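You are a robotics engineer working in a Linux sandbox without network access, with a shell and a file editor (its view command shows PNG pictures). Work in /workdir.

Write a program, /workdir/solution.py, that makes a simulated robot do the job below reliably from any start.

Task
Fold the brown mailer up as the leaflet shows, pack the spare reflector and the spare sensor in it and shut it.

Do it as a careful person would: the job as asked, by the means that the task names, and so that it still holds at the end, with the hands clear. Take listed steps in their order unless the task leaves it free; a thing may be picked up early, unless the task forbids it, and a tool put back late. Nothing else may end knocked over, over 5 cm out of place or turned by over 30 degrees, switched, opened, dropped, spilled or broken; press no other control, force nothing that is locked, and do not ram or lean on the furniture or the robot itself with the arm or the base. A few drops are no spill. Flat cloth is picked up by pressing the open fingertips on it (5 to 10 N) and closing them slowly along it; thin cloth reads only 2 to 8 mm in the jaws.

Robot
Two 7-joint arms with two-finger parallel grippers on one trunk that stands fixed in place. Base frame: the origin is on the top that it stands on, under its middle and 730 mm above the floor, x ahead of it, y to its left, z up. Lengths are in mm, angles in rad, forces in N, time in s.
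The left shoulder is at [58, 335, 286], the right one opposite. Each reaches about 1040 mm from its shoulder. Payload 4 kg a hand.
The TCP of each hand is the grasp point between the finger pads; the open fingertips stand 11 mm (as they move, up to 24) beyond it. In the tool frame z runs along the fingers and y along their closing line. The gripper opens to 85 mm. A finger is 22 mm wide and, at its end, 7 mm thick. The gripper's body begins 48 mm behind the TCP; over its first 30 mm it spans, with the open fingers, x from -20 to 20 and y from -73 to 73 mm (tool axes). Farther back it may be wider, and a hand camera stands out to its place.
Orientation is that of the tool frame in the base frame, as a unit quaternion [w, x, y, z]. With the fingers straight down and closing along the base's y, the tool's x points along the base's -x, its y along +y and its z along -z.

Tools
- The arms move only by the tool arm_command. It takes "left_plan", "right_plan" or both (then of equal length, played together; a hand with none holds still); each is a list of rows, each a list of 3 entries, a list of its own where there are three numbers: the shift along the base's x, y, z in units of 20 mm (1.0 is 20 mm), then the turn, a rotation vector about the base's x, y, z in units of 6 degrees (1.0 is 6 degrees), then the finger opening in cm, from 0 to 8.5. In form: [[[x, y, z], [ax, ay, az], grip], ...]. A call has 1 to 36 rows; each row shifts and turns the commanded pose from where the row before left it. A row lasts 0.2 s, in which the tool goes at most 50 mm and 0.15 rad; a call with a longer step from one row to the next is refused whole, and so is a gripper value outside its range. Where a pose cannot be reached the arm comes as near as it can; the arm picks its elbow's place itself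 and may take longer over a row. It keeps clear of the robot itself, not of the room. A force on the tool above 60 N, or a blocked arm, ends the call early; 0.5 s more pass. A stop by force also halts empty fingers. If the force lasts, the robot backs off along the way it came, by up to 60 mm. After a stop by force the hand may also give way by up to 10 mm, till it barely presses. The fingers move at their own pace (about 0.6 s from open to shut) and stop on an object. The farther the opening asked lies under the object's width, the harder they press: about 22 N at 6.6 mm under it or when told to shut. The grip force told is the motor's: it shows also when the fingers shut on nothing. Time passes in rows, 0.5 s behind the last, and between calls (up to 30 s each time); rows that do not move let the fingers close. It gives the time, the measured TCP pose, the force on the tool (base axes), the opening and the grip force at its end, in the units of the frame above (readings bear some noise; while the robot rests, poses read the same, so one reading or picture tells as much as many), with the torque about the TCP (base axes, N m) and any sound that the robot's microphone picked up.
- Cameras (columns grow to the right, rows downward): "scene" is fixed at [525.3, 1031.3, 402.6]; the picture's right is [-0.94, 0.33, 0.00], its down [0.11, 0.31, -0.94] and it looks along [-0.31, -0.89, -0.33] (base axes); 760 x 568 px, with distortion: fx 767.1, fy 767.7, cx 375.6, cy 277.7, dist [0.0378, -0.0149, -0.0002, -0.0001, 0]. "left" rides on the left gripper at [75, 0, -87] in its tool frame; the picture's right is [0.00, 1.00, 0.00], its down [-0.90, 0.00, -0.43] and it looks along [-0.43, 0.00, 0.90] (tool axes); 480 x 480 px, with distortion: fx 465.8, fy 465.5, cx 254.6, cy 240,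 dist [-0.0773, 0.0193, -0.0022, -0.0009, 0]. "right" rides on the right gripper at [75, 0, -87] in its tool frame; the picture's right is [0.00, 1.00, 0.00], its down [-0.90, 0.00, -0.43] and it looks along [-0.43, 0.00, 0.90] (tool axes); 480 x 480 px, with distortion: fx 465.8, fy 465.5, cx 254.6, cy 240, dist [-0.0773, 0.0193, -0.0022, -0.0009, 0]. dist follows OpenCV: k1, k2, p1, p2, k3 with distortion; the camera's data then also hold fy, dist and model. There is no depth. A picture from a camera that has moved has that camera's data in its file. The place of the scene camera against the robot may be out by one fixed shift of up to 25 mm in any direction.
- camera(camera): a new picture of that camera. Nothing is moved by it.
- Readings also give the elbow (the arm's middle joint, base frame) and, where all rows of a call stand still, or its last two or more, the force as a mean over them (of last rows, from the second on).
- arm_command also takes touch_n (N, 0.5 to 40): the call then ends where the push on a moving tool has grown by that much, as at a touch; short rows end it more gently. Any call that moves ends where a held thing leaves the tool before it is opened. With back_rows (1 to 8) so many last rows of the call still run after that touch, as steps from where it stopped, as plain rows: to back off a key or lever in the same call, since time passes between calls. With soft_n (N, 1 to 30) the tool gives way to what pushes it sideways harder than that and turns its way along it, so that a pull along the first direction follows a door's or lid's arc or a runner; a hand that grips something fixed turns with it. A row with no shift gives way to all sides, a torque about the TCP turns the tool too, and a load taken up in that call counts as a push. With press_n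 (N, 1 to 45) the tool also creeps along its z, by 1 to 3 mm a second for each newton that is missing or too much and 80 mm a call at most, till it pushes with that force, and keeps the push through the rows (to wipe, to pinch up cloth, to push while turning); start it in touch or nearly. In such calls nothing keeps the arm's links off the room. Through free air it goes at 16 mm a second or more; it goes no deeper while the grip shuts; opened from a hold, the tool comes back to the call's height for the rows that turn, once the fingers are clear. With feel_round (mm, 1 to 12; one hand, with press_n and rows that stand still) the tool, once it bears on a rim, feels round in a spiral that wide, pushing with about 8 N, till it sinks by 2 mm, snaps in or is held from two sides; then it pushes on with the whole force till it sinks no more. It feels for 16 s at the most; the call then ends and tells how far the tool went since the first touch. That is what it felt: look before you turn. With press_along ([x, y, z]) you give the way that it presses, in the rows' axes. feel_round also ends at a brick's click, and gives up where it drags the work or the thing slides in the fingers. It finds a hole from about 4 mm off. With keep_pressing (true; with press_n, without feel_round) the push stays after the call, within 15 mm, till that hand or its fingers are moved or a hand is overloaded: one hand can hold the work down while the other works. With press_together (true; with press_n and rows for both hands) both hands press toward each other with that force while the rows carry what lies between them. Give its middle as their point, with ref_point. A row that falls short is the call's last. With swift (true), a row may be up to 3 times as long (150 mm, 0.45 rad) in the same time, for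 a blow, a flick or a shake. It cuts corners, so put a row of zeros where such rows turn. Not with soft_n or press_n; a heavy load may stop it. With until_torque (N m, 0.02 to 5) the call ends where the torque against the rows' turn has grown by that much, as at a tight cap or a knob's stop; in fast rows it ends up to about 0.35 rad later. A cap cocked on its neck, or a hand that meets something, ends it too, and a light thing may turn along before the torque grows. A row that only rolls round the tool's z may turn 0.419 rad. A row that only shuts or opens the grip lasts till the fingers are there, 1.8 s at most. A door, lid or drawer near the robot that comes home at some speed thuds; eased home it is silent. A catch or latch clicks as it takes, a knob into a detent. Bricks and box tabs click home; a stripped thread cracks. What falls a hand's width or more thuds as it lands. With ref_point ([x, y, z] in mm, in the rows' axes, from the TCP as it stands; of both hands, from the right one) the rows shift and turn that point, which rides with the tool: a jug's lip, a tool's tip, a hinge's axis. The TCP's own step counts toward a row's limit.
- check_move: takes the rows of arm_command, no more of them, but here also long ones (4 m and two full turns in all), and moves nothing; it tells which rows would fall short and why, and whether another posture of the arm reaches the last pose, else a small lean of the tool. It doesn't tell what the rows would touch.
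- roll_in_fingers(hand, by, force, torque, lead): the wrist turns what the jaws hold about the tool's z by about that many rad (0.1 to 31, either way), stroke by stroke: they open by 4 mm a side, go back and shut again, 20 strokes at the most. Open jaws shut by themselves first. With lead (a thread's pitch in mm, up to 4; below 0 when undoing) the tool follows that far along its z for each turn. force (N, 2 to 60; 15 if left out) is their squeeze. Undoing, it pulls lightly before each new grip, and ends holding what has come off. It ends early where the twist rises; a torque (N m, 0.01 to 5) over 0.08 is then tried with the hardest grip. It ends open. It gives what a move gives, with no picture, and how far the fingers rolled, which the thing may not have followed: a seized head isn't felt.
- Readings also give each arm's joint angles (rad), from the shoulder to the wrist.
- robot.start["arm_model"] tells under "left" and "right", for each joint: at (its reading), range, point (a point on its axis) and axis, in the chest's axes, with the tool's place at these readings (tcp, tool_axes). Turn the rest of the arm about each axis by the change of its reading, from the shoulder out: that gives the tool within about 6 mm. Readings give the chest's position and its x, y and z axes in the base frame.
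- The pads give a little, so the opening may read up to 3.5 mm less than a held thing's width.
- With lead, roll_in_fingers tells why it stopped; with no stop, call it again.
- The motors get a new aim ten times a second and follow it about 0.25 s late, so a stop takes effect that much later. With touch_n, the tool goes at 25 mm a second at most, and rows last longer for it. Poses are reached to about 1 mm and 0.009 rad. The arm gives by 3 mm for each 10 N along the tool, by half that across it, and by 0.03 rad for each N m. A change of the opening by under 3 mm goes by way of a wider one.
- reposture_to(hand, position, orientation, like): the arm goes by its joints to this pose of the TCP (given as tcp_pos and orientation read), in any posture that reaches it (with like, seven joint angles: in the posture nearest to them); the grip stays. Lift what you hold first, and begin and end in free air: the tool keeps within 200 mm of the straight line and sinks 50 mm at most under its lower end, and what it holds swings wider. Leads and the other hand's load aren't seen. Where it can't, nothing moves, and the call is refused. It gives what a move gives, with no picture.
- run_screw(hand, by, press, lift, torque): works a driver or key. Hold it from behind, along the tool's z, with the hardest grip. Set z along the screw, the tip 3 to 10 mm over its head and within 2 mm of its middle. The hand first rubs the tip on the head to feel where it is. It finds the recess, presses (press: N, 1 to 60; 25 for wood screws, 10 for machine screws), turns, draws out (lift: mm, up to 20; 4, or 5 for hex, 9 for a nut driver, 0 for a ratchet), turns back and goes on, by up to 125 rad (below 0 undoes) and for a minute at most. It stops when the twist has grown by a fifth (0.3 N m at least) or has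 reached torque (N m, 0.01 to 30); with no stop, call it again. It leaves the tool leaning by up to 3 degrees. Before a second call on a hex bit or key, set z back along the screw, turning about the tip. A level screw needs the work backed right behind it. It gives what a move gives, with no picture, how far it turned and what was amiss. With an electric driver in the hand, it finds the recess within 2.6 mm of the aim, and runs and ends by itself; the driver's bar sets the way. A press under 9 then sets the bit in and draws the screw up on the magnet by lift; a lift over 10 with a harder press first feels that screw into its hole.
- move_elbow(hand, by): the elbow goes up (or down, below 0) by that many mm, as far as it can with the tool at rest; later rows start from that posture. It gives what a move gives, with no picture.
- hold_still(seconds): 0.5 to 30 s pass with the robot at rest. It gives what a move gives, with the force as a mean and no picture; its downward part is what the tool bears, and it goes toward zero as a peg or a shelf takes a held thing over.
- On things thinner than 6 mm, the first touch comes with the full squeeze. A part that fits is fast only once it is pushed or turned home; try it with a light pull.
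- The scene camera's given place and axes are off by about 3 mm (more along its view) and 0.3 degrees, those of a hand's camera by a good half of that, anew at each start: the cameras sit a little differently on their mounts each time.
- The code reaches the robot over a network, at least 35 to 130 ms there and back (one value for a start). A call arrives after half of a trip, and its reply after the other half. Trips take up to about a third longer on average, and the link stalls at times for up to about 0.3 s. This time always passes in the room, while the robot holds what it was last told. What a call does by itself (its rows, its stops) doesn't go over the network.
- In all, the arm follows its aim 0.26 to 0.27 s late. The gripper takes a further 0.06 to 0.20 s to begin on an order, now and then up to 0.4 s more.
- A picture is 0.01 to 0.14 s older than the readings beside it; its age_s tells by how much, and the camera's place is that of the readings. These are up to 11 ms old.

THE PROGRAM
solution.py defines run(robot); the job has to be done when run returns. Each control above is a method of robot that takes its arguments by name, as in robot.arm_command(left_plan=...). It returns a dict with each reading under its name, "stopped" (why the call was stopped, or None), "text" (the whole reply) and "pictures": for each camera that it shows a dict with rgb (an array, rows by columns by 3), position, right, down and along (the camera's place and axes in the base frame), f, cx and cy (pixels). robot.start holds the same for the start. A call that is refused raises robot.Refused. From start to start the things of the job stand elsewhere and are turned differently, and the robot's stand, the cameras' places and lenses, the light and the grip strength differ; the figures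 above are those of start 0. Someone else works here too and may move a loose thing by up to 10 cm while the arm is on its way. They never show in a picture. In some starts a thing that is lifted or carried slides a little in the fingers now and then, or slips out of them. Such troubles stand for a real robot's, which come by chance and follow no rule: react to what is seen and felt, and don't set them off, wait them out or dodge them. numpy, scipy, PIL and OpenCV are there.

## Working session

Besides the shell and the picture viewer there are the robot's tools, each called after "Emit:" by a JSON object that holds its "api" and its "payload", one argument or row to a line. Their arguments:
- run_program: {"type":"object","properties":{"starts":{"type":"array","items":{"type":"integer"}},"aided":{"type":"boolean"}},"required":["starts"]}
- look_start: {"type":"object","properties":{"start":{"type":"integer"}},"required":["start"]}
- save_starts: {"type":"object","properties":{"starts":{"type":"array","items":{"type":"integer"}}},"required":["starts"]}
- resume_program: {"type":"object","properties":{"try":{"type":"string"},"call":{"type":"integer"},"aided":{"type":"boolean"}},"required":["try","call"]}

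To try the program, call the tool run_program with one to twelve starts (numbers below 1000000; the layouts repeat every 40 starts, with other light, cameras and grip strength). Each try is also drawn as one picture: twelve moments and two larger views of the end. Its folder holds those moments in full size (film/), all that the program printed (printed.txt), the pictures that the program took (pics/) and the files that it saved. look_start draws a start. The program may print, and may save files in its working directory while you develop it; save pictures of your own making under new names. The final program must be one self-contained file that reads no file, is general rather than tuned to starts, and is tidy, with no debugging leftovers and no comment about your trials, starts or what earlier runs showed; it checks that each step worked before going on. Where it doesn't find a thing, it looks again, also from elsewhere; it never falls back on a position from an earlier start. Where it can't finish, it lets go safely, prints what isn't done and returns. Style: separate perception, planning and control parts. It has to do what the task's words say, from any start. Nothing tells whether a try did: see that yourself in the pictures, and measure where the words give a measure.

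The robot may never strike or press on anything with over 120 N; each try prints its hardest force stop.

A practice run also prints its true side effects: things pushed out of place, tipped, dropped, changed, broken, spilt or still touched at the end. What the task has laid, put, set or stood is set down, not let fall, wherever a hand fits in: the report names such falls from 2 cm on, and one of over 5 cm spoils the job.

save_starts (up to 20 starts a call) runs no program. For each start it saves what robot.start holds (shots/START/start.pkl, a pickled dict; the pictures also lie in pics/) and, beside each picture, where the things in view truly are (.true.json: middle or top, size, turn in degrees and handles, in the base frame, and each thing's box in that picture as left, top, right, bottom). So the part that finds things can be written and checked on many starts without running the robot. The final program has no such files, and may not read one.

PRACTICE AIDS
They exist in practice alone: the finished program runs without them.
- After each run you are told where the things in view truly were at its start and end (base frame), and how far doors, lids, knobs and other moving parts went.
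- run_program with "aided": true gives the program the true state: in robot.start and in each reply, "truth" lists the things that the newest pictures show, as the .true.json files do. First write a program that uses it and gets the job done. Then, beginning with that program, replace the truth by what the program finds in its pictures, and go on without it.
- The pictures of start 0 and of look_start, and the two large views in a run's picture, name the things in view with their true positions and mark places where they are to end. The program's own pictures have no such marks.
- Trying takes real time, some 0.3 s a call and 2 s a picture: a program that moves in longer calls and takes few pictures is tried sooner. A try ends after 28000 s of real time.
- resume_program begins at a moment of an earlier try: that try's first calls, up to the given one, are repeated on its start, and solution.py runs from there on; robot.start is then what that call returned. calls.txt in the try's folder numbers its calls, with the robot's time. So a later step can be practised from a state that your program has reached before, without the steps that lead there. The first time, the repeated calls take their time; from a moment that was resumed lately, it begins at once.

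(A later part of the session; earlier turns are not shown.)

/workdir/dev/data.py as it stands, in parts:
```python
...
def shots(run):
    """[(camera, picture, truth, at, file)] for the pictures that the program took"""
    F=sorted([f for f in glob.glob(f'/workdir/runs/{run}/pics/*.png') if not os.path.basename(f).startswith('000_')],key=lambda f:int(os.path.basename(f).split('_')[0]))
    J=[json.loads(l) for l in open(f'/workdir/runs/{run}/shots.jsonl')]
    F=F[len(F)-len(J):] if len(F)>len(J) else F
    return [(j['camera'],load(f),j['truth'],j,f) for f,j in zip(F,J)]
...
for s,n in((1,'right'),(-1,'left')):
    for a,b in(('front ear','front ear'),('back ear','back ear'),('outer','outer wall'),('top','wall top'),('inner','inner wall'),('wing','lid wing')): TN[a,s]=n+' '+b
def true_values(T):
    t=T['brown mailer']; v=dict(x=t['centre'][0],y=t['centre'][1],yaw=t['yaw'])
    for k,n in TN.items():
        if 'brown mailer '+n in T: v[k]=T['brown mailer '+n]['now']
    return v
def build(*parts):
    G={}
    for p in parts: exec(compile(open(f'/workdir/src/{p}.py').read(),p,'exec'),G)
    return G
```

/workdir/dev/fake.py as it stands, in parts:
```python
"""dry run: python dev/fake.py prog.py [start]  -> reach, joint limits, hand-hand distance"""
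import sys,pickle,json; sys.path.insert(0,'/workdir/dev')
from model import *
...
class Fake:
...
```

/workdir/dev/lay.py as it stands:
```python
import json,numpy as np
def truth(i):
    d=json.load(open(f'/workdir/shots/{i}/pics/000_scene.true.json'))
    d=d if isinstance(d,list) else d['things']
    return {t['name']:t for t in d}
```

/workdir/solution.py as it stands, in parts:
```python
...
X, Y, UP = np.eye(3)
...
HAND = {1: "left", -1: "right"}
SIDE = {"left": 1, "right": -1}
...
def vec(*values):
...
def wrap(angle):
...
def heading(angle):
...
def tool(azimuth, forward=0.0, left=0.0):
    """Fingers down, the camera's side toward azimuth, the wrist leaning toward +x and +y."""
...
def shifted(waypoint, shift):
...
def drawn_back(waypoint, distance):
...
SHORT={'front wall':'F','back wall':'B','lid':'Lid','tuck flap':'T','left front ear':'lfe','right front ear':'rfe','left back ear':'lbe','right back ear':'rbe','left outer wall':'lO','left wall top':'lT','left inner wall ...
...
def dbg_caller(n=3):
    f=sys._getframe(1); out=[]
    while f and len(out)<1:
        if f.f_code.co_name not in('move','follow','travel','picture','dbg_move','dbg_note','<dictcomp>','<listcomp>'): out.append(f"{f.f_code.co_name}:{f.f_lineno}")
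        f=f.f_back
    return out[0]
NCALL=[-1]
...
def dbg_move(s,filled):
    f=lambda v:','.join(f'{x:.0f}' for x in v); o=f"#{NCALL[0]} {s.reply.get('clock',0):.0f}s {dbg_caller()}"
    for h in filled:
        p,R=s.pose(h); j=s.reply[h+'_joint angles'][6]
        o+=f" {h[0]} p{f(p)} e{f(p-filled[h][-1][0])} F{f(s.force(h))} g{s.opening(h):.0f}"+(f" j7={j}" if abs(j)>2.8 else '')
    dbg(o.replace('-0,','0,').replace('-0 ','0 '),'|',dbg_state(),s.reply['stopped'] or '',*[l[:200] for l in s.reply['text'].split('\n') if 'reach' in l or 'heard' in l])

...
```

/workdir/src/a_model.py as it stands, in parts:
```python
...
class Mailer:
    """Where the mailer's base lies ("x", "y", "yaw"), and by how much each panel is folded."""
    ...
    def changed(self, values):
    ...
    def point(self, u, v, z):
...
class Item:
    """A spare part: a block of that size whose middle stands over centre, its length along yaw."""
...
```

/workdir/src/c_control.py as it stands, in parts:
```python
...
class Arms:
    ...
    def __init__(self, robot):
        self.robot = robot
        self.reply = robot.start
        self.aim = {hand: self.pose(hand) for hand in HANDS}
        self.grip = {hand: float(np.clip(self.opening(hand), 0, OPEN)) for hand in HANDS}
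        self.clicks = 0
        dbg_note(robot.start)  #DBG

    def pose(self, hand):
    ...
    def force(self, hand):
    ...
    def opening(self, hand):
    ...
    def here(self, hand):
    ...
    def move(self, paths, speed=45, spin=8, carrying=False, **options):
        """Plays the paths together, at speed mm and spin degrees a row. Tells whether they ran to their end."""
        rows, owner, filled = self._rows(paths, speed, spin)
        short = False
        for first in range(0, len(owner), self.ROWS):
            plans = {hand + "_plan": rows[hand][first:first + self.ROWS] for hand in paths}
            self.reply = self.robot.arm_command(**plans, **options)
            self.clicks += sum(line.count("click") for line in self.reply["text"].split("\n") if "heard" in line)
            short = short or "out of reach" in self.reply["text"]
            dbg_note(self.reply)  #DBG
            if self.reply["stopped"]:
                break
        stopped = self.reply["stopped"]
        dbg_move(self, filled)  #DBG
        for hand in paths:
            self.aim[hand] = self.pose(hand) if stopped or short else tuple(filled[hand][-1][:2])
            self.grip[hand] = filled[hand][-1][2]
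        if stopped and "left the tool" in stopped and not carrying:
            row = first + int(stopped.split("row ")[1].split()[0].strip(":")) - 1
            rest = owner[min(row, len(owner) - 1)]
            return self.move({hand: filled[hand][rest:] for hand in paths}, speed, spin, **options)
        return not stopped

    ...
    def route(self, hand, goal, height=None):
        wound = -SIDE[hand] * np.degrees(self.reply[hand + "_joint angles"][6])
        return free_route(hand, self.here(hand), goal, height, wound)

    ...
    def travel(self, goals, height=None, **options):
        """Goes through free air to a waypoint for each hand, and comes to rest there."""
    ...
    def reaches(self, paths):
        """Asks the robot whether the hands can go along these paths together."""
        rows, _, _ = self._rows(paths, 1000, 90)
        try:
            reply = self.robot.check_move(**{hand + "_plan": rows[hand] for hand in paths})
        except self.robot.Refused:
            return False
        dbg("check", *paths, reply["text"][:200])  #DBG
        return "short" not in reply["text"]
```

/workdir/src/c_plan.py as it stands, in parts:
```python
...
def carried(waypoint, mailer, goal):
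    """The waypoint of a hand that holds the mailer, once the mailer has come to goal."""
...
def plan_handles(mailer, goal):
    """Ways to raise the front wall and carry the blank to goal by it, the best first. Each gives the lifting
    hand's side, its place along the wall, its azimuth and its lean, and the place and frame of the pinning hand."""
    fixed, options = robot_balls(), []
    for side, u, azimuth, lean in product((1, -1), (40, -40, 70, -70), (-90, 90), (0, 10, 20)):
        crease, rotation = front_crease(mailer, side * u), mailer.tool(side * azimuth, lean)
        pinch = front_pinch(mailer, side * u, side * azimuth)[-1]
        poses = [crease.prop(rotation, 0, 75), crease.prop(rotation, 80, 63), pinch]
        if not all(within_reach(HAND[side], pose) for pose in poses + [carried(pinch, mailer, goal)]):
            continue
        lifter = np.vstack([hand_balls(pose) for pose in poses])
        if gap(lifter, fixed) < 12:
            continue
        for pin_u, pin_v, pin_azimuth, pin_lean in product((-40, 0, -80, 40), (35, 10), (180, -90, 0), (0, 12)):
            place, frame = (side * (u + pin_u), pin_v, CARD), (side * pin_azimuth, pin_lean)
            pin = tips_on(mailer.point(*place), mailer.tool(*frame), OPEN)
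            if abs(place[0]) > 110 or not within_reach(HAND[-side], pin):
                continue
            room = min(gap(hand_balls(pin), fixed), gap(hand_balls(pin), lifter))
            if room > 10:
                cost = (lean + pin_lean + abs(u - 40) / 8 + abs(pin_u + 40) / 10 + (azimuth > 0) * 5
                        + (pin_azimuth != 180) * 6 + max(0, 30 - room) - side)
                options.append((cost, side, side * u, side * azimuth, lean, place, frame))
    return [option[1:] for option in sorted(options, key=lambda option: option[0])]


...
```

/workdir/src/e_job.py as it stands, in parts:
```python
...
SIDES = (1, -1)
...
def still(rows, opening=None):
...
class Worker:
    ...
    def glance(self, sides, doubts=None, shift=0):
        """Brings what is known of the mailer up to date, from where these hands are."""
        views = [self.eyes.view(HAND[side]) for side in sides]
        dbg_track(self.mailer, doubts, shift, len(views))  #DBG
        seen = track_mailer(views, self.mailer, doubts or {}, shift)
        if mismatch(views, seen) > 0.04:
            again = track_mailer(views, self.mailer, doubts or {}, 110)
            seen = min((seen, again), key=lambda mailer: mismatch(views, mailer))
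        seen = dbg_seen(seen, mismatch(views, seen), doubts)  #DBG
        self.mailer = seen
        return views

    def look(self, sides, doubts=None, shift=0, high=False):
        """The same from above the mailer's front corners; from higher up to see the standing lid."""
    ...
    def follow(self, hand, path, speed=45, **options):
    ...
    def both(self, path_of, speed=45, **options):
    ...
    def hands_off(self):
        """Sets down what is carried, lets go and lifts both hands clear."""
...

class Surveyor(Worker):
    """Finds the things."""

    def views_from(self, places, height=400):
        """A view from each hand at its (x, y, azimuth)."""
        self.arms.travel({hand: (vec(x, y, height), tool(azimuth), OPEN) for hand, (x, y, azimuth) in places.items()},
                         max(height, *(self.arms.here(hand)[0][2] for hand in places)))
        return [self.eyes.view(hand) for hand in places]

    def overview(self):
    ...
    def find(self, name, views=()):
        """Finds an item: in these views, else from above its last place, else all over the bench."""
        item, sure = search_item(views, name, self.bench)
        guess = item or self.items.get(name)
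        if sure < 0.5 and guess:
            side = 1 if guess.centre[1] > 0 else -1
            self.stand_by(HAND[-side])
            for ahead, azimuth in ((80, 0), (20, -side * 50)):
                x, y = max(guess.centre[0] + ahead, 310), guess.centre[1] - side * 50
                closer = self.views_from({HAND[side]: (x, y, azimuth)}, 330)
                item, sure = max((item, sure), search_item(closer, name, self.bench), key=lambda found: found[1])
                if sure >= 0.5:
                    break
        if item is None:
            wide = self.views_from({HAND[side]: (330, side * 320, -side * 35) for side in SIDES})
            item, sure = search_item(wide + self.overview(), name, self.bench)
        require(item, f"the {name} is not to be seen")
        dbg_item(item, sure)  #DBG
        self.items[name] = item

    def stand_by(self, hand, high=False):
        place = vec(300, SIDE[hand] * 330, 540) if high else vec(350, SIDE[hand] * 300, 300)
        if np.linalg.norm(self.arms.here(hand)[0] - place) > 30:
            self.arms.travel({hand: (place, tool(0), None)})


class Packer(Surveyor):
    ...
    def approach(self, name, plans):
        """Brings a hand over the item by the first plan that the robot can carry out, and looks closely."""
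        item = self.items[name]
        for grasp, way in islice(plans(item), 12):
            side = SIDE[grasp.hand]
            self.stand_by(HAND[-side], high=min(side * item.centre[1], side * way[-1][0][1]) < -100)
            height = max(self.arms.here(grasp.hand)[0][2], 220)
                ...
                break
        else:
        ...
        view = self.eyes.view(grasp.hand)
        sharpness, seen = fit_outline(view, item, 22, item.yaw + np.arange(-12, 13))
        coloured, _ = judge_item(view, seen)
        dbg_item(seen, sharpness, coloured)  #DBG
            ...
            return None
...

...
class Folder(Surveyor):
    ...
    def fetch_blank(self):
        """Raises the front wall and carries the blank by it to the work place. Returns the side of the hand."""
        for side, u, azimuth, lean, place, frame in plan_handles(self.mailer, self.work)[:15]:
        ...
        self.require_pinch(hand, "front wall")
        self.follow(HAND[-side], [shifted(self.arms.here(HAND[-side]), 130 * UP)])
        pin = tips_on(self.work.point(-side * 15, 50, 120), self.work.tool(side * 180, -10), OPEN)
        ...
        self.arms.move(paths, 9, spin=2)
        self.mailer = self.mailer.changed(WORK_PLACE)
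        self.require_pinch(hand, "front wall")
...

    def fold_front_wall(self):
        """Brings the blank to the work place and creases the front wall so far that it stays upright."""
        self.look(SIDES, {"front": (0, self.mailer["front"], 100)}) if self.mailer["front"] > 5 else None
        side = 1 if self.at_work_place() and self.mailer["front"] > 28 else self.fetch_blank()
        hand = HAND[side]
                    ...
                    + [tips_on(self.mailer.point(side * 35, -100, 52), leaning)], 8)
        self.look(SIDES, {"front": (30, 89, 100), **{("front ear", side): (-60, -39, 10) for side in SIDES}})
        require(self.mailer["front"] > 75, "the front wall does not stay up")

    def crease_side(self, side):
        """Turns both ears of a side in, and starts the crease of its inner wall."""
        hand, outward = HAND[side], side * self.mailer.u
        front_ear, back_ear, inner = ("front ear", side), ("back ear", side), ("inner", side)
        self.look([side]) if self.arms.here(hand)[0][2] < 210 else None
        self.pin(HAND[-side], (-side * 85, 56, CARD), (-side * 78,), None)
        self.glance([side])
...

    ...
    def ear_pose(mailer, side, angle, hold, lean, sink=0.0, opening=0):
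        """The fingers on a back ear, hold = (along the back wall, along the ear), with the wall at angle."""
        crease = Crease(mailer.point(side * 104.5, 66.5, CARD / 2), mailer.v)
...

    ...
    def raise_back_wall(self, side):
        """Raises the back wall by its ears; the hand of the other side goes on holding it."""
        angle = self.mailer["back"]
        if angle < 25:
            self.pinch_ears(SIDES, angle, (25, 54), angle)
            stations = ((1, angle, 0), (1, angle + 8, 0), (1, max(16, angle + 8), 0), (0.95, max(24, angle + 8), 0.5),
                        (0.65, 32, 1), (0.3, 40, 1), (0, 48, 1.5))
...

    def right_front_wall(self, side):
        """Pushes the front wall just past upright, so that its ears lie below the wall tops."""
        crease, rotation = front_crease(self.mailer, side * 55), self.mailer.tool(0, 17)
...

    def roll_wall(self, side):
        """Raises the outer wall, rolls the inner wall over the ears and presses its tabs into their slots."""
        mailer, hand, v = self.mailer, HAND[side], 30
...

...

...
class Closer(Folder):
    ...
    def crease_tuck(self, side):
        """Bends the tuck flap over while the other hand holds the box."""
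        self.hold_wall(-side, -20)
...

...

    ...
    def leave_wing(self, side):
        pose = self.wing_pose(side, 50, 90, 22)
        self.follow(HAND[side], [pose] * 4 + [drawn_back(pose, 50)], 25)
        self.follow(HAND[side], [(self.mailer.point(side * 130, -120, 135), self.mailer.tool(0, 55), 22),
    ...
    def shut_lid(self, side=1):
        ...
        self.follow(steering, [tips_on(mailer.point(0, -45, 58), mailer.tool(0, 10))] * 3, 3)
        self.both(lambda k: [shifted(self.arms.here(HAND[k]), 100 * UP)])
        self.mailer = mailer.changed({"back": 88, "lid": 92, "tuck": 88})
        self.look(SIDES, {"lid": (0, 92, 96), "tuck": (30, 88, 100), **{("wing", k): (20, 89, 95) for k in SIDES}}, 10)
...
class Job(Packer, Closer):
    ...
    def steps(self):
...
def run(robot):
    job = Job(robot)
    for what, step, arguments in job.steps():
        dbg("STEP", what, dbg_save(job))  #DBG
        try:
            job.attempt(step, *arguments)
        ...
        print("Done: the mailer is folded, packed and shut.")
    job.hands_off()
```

```bash
cd /workdir; python3 - <<'EOF'
s=open('src/e_job.py').read()
a=s.index("        self.follow(HAND[-side], [shifted(self.arms.here(HAND[-side]), 130 * UP)])"); b=s.index("        self.mailer = self.mailer.changed(WORK_PLACE)")
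s=s[:a]+'''        self.arms.travel({HAND[-side]: (self.work.point(-side * 120, 40, 160), self.work.tool(180), None)})
        self.arms.follow(hand, [carried(path[-1], self.mailer, self.work)] + still(2), 9, spin=1.8)
'''+s[b:]
s=s.replace('''        self.look(SIDES, {"front": (0, self.mailer["front"], 100)}) if self.mailer["front"] > 5 else None
''','''        if self.mailer["front"] > 5:
            self.look(SIDES, {"front": (0, self.mailer["front"], 100)}, 60)
''')
s=s.replace('''        self.look([side]) if self.arms.here(hand)[0][2] < 210 else None
''','''        if self.arms.here(hand)[0][2] < 210:
            self.look(SIDES, {front_ear: (-60, 88, 100), back_ear: (0, 88, 100), inner: (0, 30, 50)}, 20)
''')
s=s.replace('''        angle = self.mailer["back"]
        if angle < 25:
''','''        angle = self.mailer["back"]
        self.arms.travel({HAND[k]: (self.mailer.point(k * 200, 10, 190), self.mailer.tool(180), None) for k in SIDES})
        if angle < 25:
''')
open('src/e_job.py','w').write(s)
EOF
cat > src/dbg.py <<'EOF'

import sys, pickle, json, time
np.set_printoptions(precision=1, suppress=True, linewidth=200)
LOG=open('log.txt','w'); TRUTH={}; SEEN=[]; DBG_FIT=[]; NCALL=[-1]; NSHOT=[0]; CHEAT=False; RESUME=None; STOP=None
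TN={'front':'front wall','back':'back wall','lid':'lid','tuck':'tuck flap'}; SHORT={'front':'F','back':'B','lid':'Lid','tuck':'T'}
for _s,_n in((1,'right'),(-1,'left')):
    for _a,_b,_c in(('front ear','front ear','fe'),('back ear','back ear','be'),('outer','outer wall','O'),('top','wall top','T'),('inner','inner wall','I'),('wing','lid wing','W')): TN[_a,_s]=_n+' '+_b; SHORT[_a,_s]=_n[0]+_c
def dbg(*a): print(*a,file=LOG,flush=True)
def dbg_caller():
    f=sys._getframe(1)
    while f.f_code.co_name in('move','follow','both','travel','picture','view','glance','look','dbg_move','dbg_note','dbg_seen','dbg_track','dbg_item','<dictcomp>','<listcomp>','<lambda>'): f=f.f_back
    return f"{f.f_code.co_name}:{f.f_lineno}"
def dbg_note(r,camera=None):
    NCALL[0]+=1
    SEEN[:]=[t['name'] for t in r.get('truth',[])]
    for t in r.get('truth',[]): TRUTH[t['name']]=t
    if camera:
        NSHOT[0]+=1
        with open('shots.jsonl','a') as f: print(json.dumps(dict(camera=camera,at=dbg_caller(),truth=TRUTH,seen=SEEN,call=NCALL[0])),file=f)
def dbg_true():
    t=TRUTH['brown mailer']; v=dict(x=t['centre'][0],y=t['centre'][1],yaw=t['yaw'])
    v.update({k:TRUTH['brown mailer '+n]['now'] for k,n in TN.items() if 'brown mailer '+n in TRUTH}); return v
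LAST={}
def dbg_state():
    if 'brown mailer' not in TRUTH: return ''
    t=TRUTH['brown mailer']; v=dbg_true(); o=''
    for k in v:
        if abs(v[k]-LAST.get(k,0))>1.5: o+=f" {SHORT.get(k,k)}={v[k]:.0f}"; LAST[k]=v[k]
    return o+(f" tilt{t['tilt']}" if t['tilt'] else '')
def dbg_move(s,filled):
    f=lambda v:','.join(f'{x:.0f}' for x in v); o=f"#{NCALL[0]} {dbg_caller()}"
    for h in filled:
        p,R=s.pose(h); j=s.reply[h+'_joint angles'][6]; e=p-filled[h][-1][0]; F=s.force(h)
        o+=f" {h[0]} {f(p)}"+(f" e{f(e)}" if abs(e).max()>2.5 else '')+(f" F{f(F)}" if abs(F).max()>2 else '')+f" g{s.opening(h):.0f}"+(f" j7={j}" if abs(j)>2.95 else '')
    dbg(o.replace('-0,','0,').replace('-0 ','0 '),'|'+dbg_state(),s.reply['stopped'] or '',*[l[:200] for l in s.reply['text'].split('\n') if 'reach' in l or 'heard' in l])
def dbg_track(mailer,doubts,shift,n,eyes):
    with open('tracks.pkl','ab') as f: pickle.dump(dict(values=mailer.values,doubts=doubts,shift=shift,shots=list(range(NSHOT[0]-n,NSHOT[0])),mounts=eyes.mounts,gains=eyes.gains,at=dbg_caller()),f)
def dbg_seen(m,mis,doubts):
    o=f"SEEN#{NCALL[0]} {dbg_caller()} mis={mis:.3f} {m['x']:.1f},{m['y']:.1f},{m['yaw']:.1f} "+' '.join(f"{SHORT[k]}={m[k]:.0f}" for k in doubts or ())
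    if 'brown mailer' in TRUTH:
        v=dbg_true(); bad={k:v[k] for k in v if abs(wrap(v[k]-m[k]))>(1.6 if k in WORK_PLACE else 6)}
        if bad: o+=' OFF '+' '.join(f"{SHORT.get(k,k)}:{m[k]:.0f}/{v[k]:.0f}" for k in bad)
        if CHEAT: m=m.changed({k:x for k,x in bad.items() if abs(wrap(x-m[k]))>(2.5 if k in WORK_PLACE else 8)})
    dbg(o); return m
def dbg_item(it,*scores):
    o=f"ITEM#{NCALL[0]} {dbg_caller()} {it.name} {it.centre[:2]} {it.yaw:.0f} {[round(float(x),2) for x in scores]}"
    t=TRUTH.get('spare '+it.name)
    if t: o+=f" err {it.centre[:2]-vec(*t['centre'][:2])+(6.5*heading(t['yaw'])[:2] if it.name=='sensor' else 0)} {wrap(2*(it.yaw-t['yaw']))/2:.0f} z{t['centre'][2]} t{t['tilt']}"
    dbg(o)
def dbg_step(job,i,what):
    if RESUME:
        S=pickle.loads(RESUME)
        if i==0:
            job.mailer=Mailer(S['mailer']); job.items={n:Item(n,*x) for n,x in S['items'].items()}; job.bench=np.unpackbits(S['bench'],count=BENCH.points[...,0].size).reshape(BENCH.points.shape[:2])>0
            job.eyes.mounts,job.eyes.gains=S['eyes']; job.arms.aim,job.arms.grip=S['arms']; job.work=Mailer(S['work']); NCALL[0]=S['call']
        if i<S['step']: return True
    if STOP and i>=STOP: return True
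    dbg(f"STEP {i} {what} call={NCALL[0]} clock={job.arms.reply.get('clock',0):.0f}")
    if job.mailer: pickle.dump(dict(step=i,call=NCALL[0],mailer=job.mailer.values,work=job.work.values,items={n:(t.centre,t.yaw) for n,t in job.items.items()},bench=np.packbits(job.bench),eyes=(job.eyes.mounts,job.eyes.gains),arms=(job.arms.aim,job.arms.grip)),open(f'step{i}.pkl','wb'))
EOF
python3 - <<'EOF'
s=open('/workdir/src/e_job.py').read()
s=s.replace("dbg_track(self.mailer, doubts, shift, len(views))","dbg_track(self.mailer, doubts, shift, len(views), self.eyes)")
s=s.replace('''    for what, step, arguments in job.steps():
        dbg("STEP", what, dbg_save(job))  #DBG
''','''    dbg_count = -1  #DBG
    for what, step, arguments in job.steps():
        dbg_count += 1  #DBG
        if dbg_step(job, dbg_count, what): continue  #DBG
''')
s=s.replace("    job.hands_off()\n","    if STOP: return  #DBG\n    job.hands_off()\n")
open('/workdir/src/e_job.py','w').write(s)
s=open('/workdir/src/c_control.py').read()
s=s.replace('''        dbg("check", *paths,''','''        NCALL[0] += 1; dbg("check", *paths,''')
open('/workdir/src/c_control.py','w').write(s)
EOF
cat > mk.py <<'EOF'
"""mk.py [final] [cheat] [stop=N] [resume=RUN:STEP]"""
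import sys,re,pickle
A=sys.argv[1:]; final='final' in A
parts=['a_head','a_model']+([] if final else ['dbg'])+['b_see','b_items','c_plan','c_control','e_job']
s=''.join(open(f'/workdir/src/{p}.py').read() for p in parts)
if final: s=''.join(l for l in s.splitlines(True) if '#DBG' not in l)
if 'cheat' in A: s=s.replace('CHEAT=False','CHEAT=True')
for a in A:
    if a.startswith('stop='): s=s.replace('STOP=None','STOP='+a[5:])
    if a.startswith('resume='):
        r,i=a[7:].split(':'); b=open(f'/workdir/runs/{r}/step{i}.pkl','rb').read(); print('try',r,'call',pickle.loads(b)['call'])
        s=s.replace('RESUME=None','RESUME='+repr(b))
open('/workdir/solution.py','w').write(s)
EOF
cat > dev/dry.py <<'EOF'
"""dry run of solution.py without perception: reach, joint limits, hand-hand distance"""
import sys; sys.path.insert(0,'/workdir/dev')
from fake import Fake
from lay import truth
from data import true_values
import numpy as np
for n in map(int,sys.argv[1:]):
    G={}; exec(compile(open('/workdir/solution.py').read(),'sol','exec'),G); T=truth(n); print('start',n)
    f=Fake(n,(280,0,90)); f.check_move=lambda **k:dict(text='ok'); f.truth=f.start['truth']=[]
    def survey(s):
        s.overview(); s.mailer=G['Mailer'](true_values(T)); P=G['BENCH'].points; s.bench=(P[...,0]<(640 if n in(3,9) else 350))&(P[...,0]>-60)
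        s.items={k:G['Item'](k,T['spare '+k]['centre'],T['spare '+k]['yaw']) for k in G['Item'].SIZES if 'spare '+k in T}
    def glance(s,sides,doubts=None,shift=0): s.mailer=s.mailer.changed({k:v[1] for k,v in (doubts or {}).items()})
    G['Surveyor'].survey=survey; G['Worker'].glance=glance; G['Eyes'].view=lambda s,h:None
    G['fit_outline']=lambda v,it,*a:(1,it); G['judge_item']=lambda *a:(1,1)
    def req(c,t):
        if not c and not any(w in t for w in('missed','bear','click')): print('   req',t)
    G['require']=req
    op=G['Arms'].opening; G['Arms'].opening=lambda s,h:op(s,h)+(8 if op(s,h) in(43,33) else 0)
    ac=f.arm_command
    def arm(**k):
        import io,contextlib
        o=io.StringIO()
        with contextlib.redirect_stdout(o): r=ac(**k)
        for h in('left_plan','right_plan'):
            for row in k.get(h,[]): assert np.linalg.norm(row[0])<=2.5 and np.linalg.norm(row[1])*6<=8.59 and 0<=row[2]<=8.5,row
        f.rows+=len(k.get('left_plan') or k.get('right_plan'))+3
        if o.getvalue():
            fr=sys._getframe(1)
            while fr.f_code.co_name in('move','follow','both','travel','look'): fr=fr.f_back
            print(fr.f_code.co_name,fr.f_lineno,o.getvalue().strip())
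        return r
    f.arm_command=arm; f.rows=0
    G['run'](f); print('calls',f.n,'time',f.rows*.2)
EOF
python3 mk.py cheat; python3 dev/dry.py 14 0 2>&1 | cut -c1-200
```

```text
start 14
raise_edge 1256 !! 11 {'hh': 32} {'left': array([360.6,  91.2,  67.8])}
fold_front_wall 1313 !! 23 {'hh': 29} {'left': array([317.8,  37.1,  61.1])}
fold_front_wall 1316 !! 24 {'hh': 28} {'left': array([303.3,  37.1,  27.4])}
fold_front_wall 1317 !! 25 {'hh': 28} {'left': array([388.3,  37.1,  77.8])}
crease_side 1339 !! 36 {'hh': 25} {'left': array([192.2,  59.2,  33.9])}
crease_side 1340 !! 37 {'hh': 26} {'left': array([192.2, 140.5,  72.4])}
pin 1035 !! 44 {'left j7': np.float64(-2.9)} {'left': array([224.,  85.,  22.])}
pin 1036 !! 45 {'left j7': np.float64(-2.93)} {'left': array([224.,  85.,   2.])}
crease_side 1339 !! 53 {'hh': 25} {'right': array([192.2, -59.2,  33.9])}
crease_side 1340 !! 54 {'hh': 26} {'right': array([ 192.2, -140.5,   72.4])}
crease_side 1346 !! 60 {'left j7': np.float64(-2.88)} {'left': array([390., 150., 230.]), 'right': array([ 390., -150.,  230.])}
crease_tuck 1492 !! 163 {'left j6': np.float64(1.96), 'hh': 23} {'left': array([320.3,  20. , 247.6])}
crease_tuck 1494 !! 164 {'left j6': np.float64(1.96), 'hh': 23} {'left': array([360., 230., 300.])}
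leave_wing 1518 !! 172 {'right j6': np.float64(2.03)} {'right': array([371.5, -96.5, 109.1])}
leave_wing 1519 !! 173 {'right j6': np.float64(1.96)} {'right': array([ 405., -190.,  165.])}
leave_wing 1518 !! 177 {'left j6': np.float64(1.99)} {'left': array([371.5,  96.5, 109.1])}
shut_lid 1546 !! 189 {'hh': 19} {'left': array([329.2,   0. , 100.7])}
shut_lid 1547 !! 190 {'hh': 17} {'left': array([329.2,   0. ,  83.7])}
shut_lid 1548 !! 191 {'hh': 18} {'left': array([329.2,   0. , 183.7]), 'right': array([230.9,   0. , 189.7])}
shut_lid 1550 !! 192 {'hh': 13} {'left': array([390., 150., 230.]), 'right': array([ 390., -150.,  230.])}
Done: the mailer is folded, packed and shut.
calls 192 time 505.20000000000005
start 0
stand_by 1120 !! 5 {'right j6': np.float64(2.04), 'right ik': 2} {'right': array([ 300., -330.,  540.])}
fetch_blank 1276 !! 13 {'right ik': 70, 'right j6': np.float64(1.96)} {'left': array([425.5,  88.3, 210. ]), 'right': array([207.1,  59.6, 194. ])}
raise_edge 1256 !! 19 {'hh': 32} {'left': array([357.1,  60.2,  67.8])}
fold_front_wall 1313 !! 31 {'hh': 29} {'left': array([317.8,  37.1,  61.1])}
fold_front_wall 1316 !! 32 {'hh': 28} {'left': array([303.3,  37.1,  27.4])}
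fold_front_wall 1317 !! 33 {'hh': 28} {'left': array([388.3,  37.1,  77.8])}
crease_side 1339 !! 44 {'hh': 25} {'left': array([192.2,  59.2,  33.9])}
crease_side 1340 !! 45 {'hh': 26} {'left': array([192.2, 140.5,  72.4])}
pin 1035 !! 52 {'left j7': np.float64(-2.94)} {'left': array([224.,  85.,  22.])}
pin 1036 !! 53 {'left j7': np.float64(-2.98)} {'left': array([224.,  85.,   2.])}
crease_side 1339 !! 61 {'hh': 25} {'right': array([192.2, -59.2,  33.9])}
crease_side 1340 !! 62 {'hh': 26} {'right': array([ 192.2, -140.5,   72.4])}
crease_side 1346 !! 68 {'left j7': np.float64(-2.92)} {'left': array([390., 150., 230.]), 'right': array([ 390., -150.,  230.])}
crease_tuck 1492 !! 164 {'left j6': np.float64(1.97), 'hh': 23} {'left': array([320.3,  20. , 247.6])}
crease_tuck 1494 !! 165 {'left j6': np.float64(1.96), 'hh': 23} {'left': array([360., 230., 300.])}
leave_wing 1518 !! 173 {'right j6': np.float64(2.02)} {'right': array([371.5, -96.5, 109.1])}
leave_wing 1518 !! 178 {'left j6': np.float64(1.99)} {'left': array([371.5,  96.5, 109.1])}
shut_lid 1546 !! 190 {'hh': 19} {'left': array([329.2,   0. , 100.7])}
shut_lid 1547 !! 191 {'hh': 17} {'left': array([329.2,   0. ,  83.7])}
shut_lid 1548 !! 192 {'hh': 18} {'left': array([329.2,   0. , 183.7]), 'right': array([230.9,   0. , 189.7])}
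shut_lid 1550 !! 193 {'hh': 13} {'left': array([390., 150., 230.]), 'right': array([ 390., -150.,  230.])}
Done: the mailer is folded, packed and shut.
calls 193 time 516.8000000000001
```

```bash
cd /workdir; python3 - <<'EOF'
s=open('src/e_job.py').read()
s=s.replace('''        place = vec(300, SIDE[hand] * 330, 540) if high else vec(350, SIDE[hand] * 300, 300)
        if np.linalg.norm(self.arms.here(hand)[0] - place) > 30:
            self.arms.travel({hand: (place, tool(0), None)})
''','''        place = vec(400, SIDE[hand] * 330, 520) if high else vec(350, SIDE[hand] * 300, 300)
        if np.linalg.norm(self.arms.here(hand)[0] - place) > 30:
            self.arms.travel({hand: (place, tool(0, -35 if high else 0), None)})
''')
s=s.replace('''        self.both(lambda k: [shifted(self.arms.here(HAND[k]), 100 * UP)])
''','''        self.both(lambda k: [shifted(self.arms.here(HAND[k]), 100 * UP + k * aside * mailer.u) for aside in (0, 130)])
''')
s=s.replace("[pose] * 4 + [drawn_back(pose, 50)], 25)","[pose] * 4 + [drawn_back(pose, 42)], 25)")
open('src/e_job.py','w').write(s)
EOF
python3 mk.py cheat; python3 dev/dry.py 0 1 5 17 23 32 38 2>&1 | grep -v "crease_\|shut_lid\|fold_front\|^pin 10.. .*j7\|leave_wing" | cut -c1-170
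```

```text
start 0
stand_by 1120 !! 5 {'right j6': np.float64(1.98)} {'right': array([ 400., -330.,  520.])}
fetch_blank 1276 !! 13 {'right j6': np.float64(2.01), 'right ik': 41} {'left': array([425.5,  88.3, 210. ]), 'right': array([207.1,  59.6, 194. ])}
raise_edge 1256 !! 19 {'hh': 32} {'left': array([357.1,  60.2,  67.8])}
raise_back_wall 1373 !! 72 {'right j7': np.float64(2.99)} {'left': array([236.9, 104.5,  54.7]), 'right': array([ 236.9, -104.5,   54.7])}
let_go 1044 !! 73 {'right j7': np.float64(2.95)} {'right': array([ 270.3, -104.5,   99.8])}
pinch_ears 1359 !! 74 {'right j7': np.float64(2.88)} {'right': array([ 208.8, -104.5,  113.7])}
Done: the mailer is folded, packed and shut.
calls 193 time 516.8000000000001
start 1
views_from 1078 !! 1 {'left ik': 1074, 'left j6': np.float64(2.04)} {'left': array([300., 240., 400.]), 'right': array([ 313.3, -266.1,  400. ])}
views_from 1078 !! 2 {'left ik': 430, 'left j6': np.float64(2.04)} {'left': array([300., 240., 400.]), 'right': array([ 300., -240.,  400.])}
views_from 1078 !! 3 {'left ik': 424, 'left j6': np.float64(2.04)} {'left': array([380., 150., 400.]), 'right': array([ 380., -150.,  400.])}
approach 1163 !! 6 {'left j6': np.float64(1.98)} {'left': array([ 14.5, 173.9, 265.8])}
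raise_edge 1256 !! 20 {'hh': 33} {'right': array([ 357.4, -142.1,   67.8])}
fetch_blank 1291 !! 25 {'left j7': np.float64(3.03)} {'left': array([240., 120., 160.])}
pin 1035 !! 53 {'left j6': np.float64(1.98)} {'left': array([224.,  85.,  22.])}
pin 1036 !! 54 {'left j6': np.float64(1.99)} {'left': array([224.,  85.,   2.])}
raise_back_wall 1368 !! 70 {'left j7': np.float64(2.91)} {'left': array([270., 200., 190.]), 'right': array([ 270., -200.,  190.])}
pinch_ears 1361 !! 72 {'left j7': np.float64(2.99)} {'left': array([188.5, 104.5,  55.5]), 'right': array([ 188.5, -104.5,   55.5])}
raise_back_wall 1373 !! 73 {'left j7': np.float64(3.05)} {'left': array([236.9, 104.5,  54.7]), 'right': array([ 236.9, -104.5,   54.7])}
let_go 1044 !! 77 {'left j7': np.float64(3.0)} {'left': array([270.3, 104.5,  99.8])}
pinch_ears 1359 !! 78 {'left j7': np.float64(2.88)} {'left': array([208.8, 104.5, 113.7])}
raise_back_wall 1381 !! 80 {'left j7': np.float64(2.91)} {'left': array([257.6, 104.5,  49.8]), 'right': array([ 257.6, -104.5,   49.8])}
let_go 1044 !! 81 {'left j7': np.float64(2.87)} {'left': array([286.5, 104.5,  99.2])}
enter_wings 1514 !! 173 {'right j6': np.float64(2.0)} {'left': array([324.5,  93.9,  92.1]), 'right': array([324.5, -93.9,  92.1])}
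Done: the mailer is folded, packed and shut.
calls 194 time 520.8000000000001
start 5
views_from 1078 !! 1 {'left ik': 66, 'left j6': np.float64(1.99)} {'left': array([300., 240., 400.]), 'right': array([ 283.2, -286.9,  400. ])}
raise_edge 1256 !! 19 {'hh': 33} {'right': array([ 358.6, -195.4,   67.8])}
enter_wings 1514 !! 172 {'right j6': np.float64(2.03)} {'left': array([324.5,  93.9,  92.1]), 'right': array([324.5, -93.9,  92.1])}
Done: the mailer is folded, packed and shut.
calls 193 time 516.6
start 17
raise_edge 1256 !! 19 {'hh': 32} {'left': array([311.5, 297.3,  67.8])}
Done: the mailer is folded, packed and shut.
calls 193 time 521.6
start 23
approach 1163 !! 6 {'right j6': np.float64(2.03)} {'right': array([ 110.6, -211.4,   78.8])}
raise_edge 1256 !! 19 {'hh': 32} {'left': array([297.1,  74.2,  67.8])}
fetch_blank 1291 !! 24 {'hh': 24} {'right': array([ 240., -120.,  160.])}
raise_back_wall 1373 !! 72 {'left j7': np.float64(3.05)} {'left': array([236.9, 104.5,  54.7]), 'right': array([ 236.9, -104.5,   54.7])}
let_go 1044 !! 76 {'left j7': np.float64(3.01)} {'left': array([270.3, 104.5,  99.8])}
pinch_ears 1359 !! 77 {'left j7': np.float64(2.89)} {'left': array([208.8, 104.5, 113.7])}
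raise_back_wall 1381 !! 79 {'left j7': np.float64(2.91)} {'left': array([257.6, 104.5,  49.8]), 'right': array([ 257.6, -104.5,   49.8])}
let_go 1044 !! 80 {'left j7': np.float64(2.88)} {'left': array([286.5, 104.5,  99.2])}
Done: the mailer is folded, packed and shut.
calls 193 time 515.2
start 32
raise_edge 1256 !! 19 {'hh': 33} {'right': array([ 304.4, -235.5,   67.8])}
transfer 1191 !! 155 {'right ik': 31} {'right': array([284.2, -37.5,  91.2])}
transfer 1191 !! 156 {'right ik': 28} {'right': array([284.2, -37.5,  44.5])}
transfer 1197 !! 157 {'right ik': 37} {'right': array([284.2, -37.5,  27.5])}
transfer 1200 !! 158 {'right ik': 15} {'right': array([323.4, -37.5, 135.6])}
prepare_lid 1573 !! 159 {'right ik': 341, 'right j6': np.float64(1.97)} {'left': array([400., 140., 390.]), 'right': array([ 400., -140.,  390.])}
Done: the mailer is folded, packed and shut.
calls 194 time 527.6
start 38
fetch_blank 1276 !! 4 {'hh': 3} {'left': array([311.2,  44.4, 286. ]), 'right': array([141.4,  66.1, 276.4])}
raise_edge 1256 !! 11 {'hh': 20} {'left': array([254.9,  -3.4,  67.8])}
ease_back 1259 !! 12 {'hh': 25} {'left': array([303.5, -15.5,  28.3])}
fetch_blank 1289 !! 15 {'hh': 33} {'left': array([250.9,  -2.4,  60. ])}
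fetch_blank 1291 !! 16 {'hh': 1} {'right': array([ 240., -120.,  160.])}
fetch_blank 1292 !! 17 {'hh': 2} {'left': array([367.8,  40. ,  60. ])}
Done: the mailer is folded, packed and shut.
calls 185 time 489.6
```

```bash
cd /workdir; sed -i 's/product((-40, 0, -80, 40), (35, 10), (180, -90, 0), (0, 12))/product((-40, -10, -80), (35, 15), (180, -78, 0), (0, 12))/' src/c_plan.py; python3 dev/t_plan.py 38 39 34 13 22 36 | cut -c1-70; python3 mk.py cheat
```

```text
38 157 (-1,40,90,0,(80,35,3.0),(-180,0)) | ref direct l 339 26 | sen d
39 173 (-1,-40,90,0,(40,35,3.0),(-180,0)) | ref direct l 54 26 | sen d
34 334 (1,40,-90,0,(0,35,3.0),(180,0)) | ref park r az63 l0 s0 o0 [280
13 220 (-1,-40,90,0,(40,35,3.0),(-180,0)) | ref park l az-58 l24 s0 o0
22 152 (-1,-40,90,0,(40,35,3.0),(-180,0)) | ref park l az39 l18 s0 o0 
36 206 (-1,-40,90,0,(40,35,3.0),(-180,0)) | ref park l az274 l12 s0 o0
```

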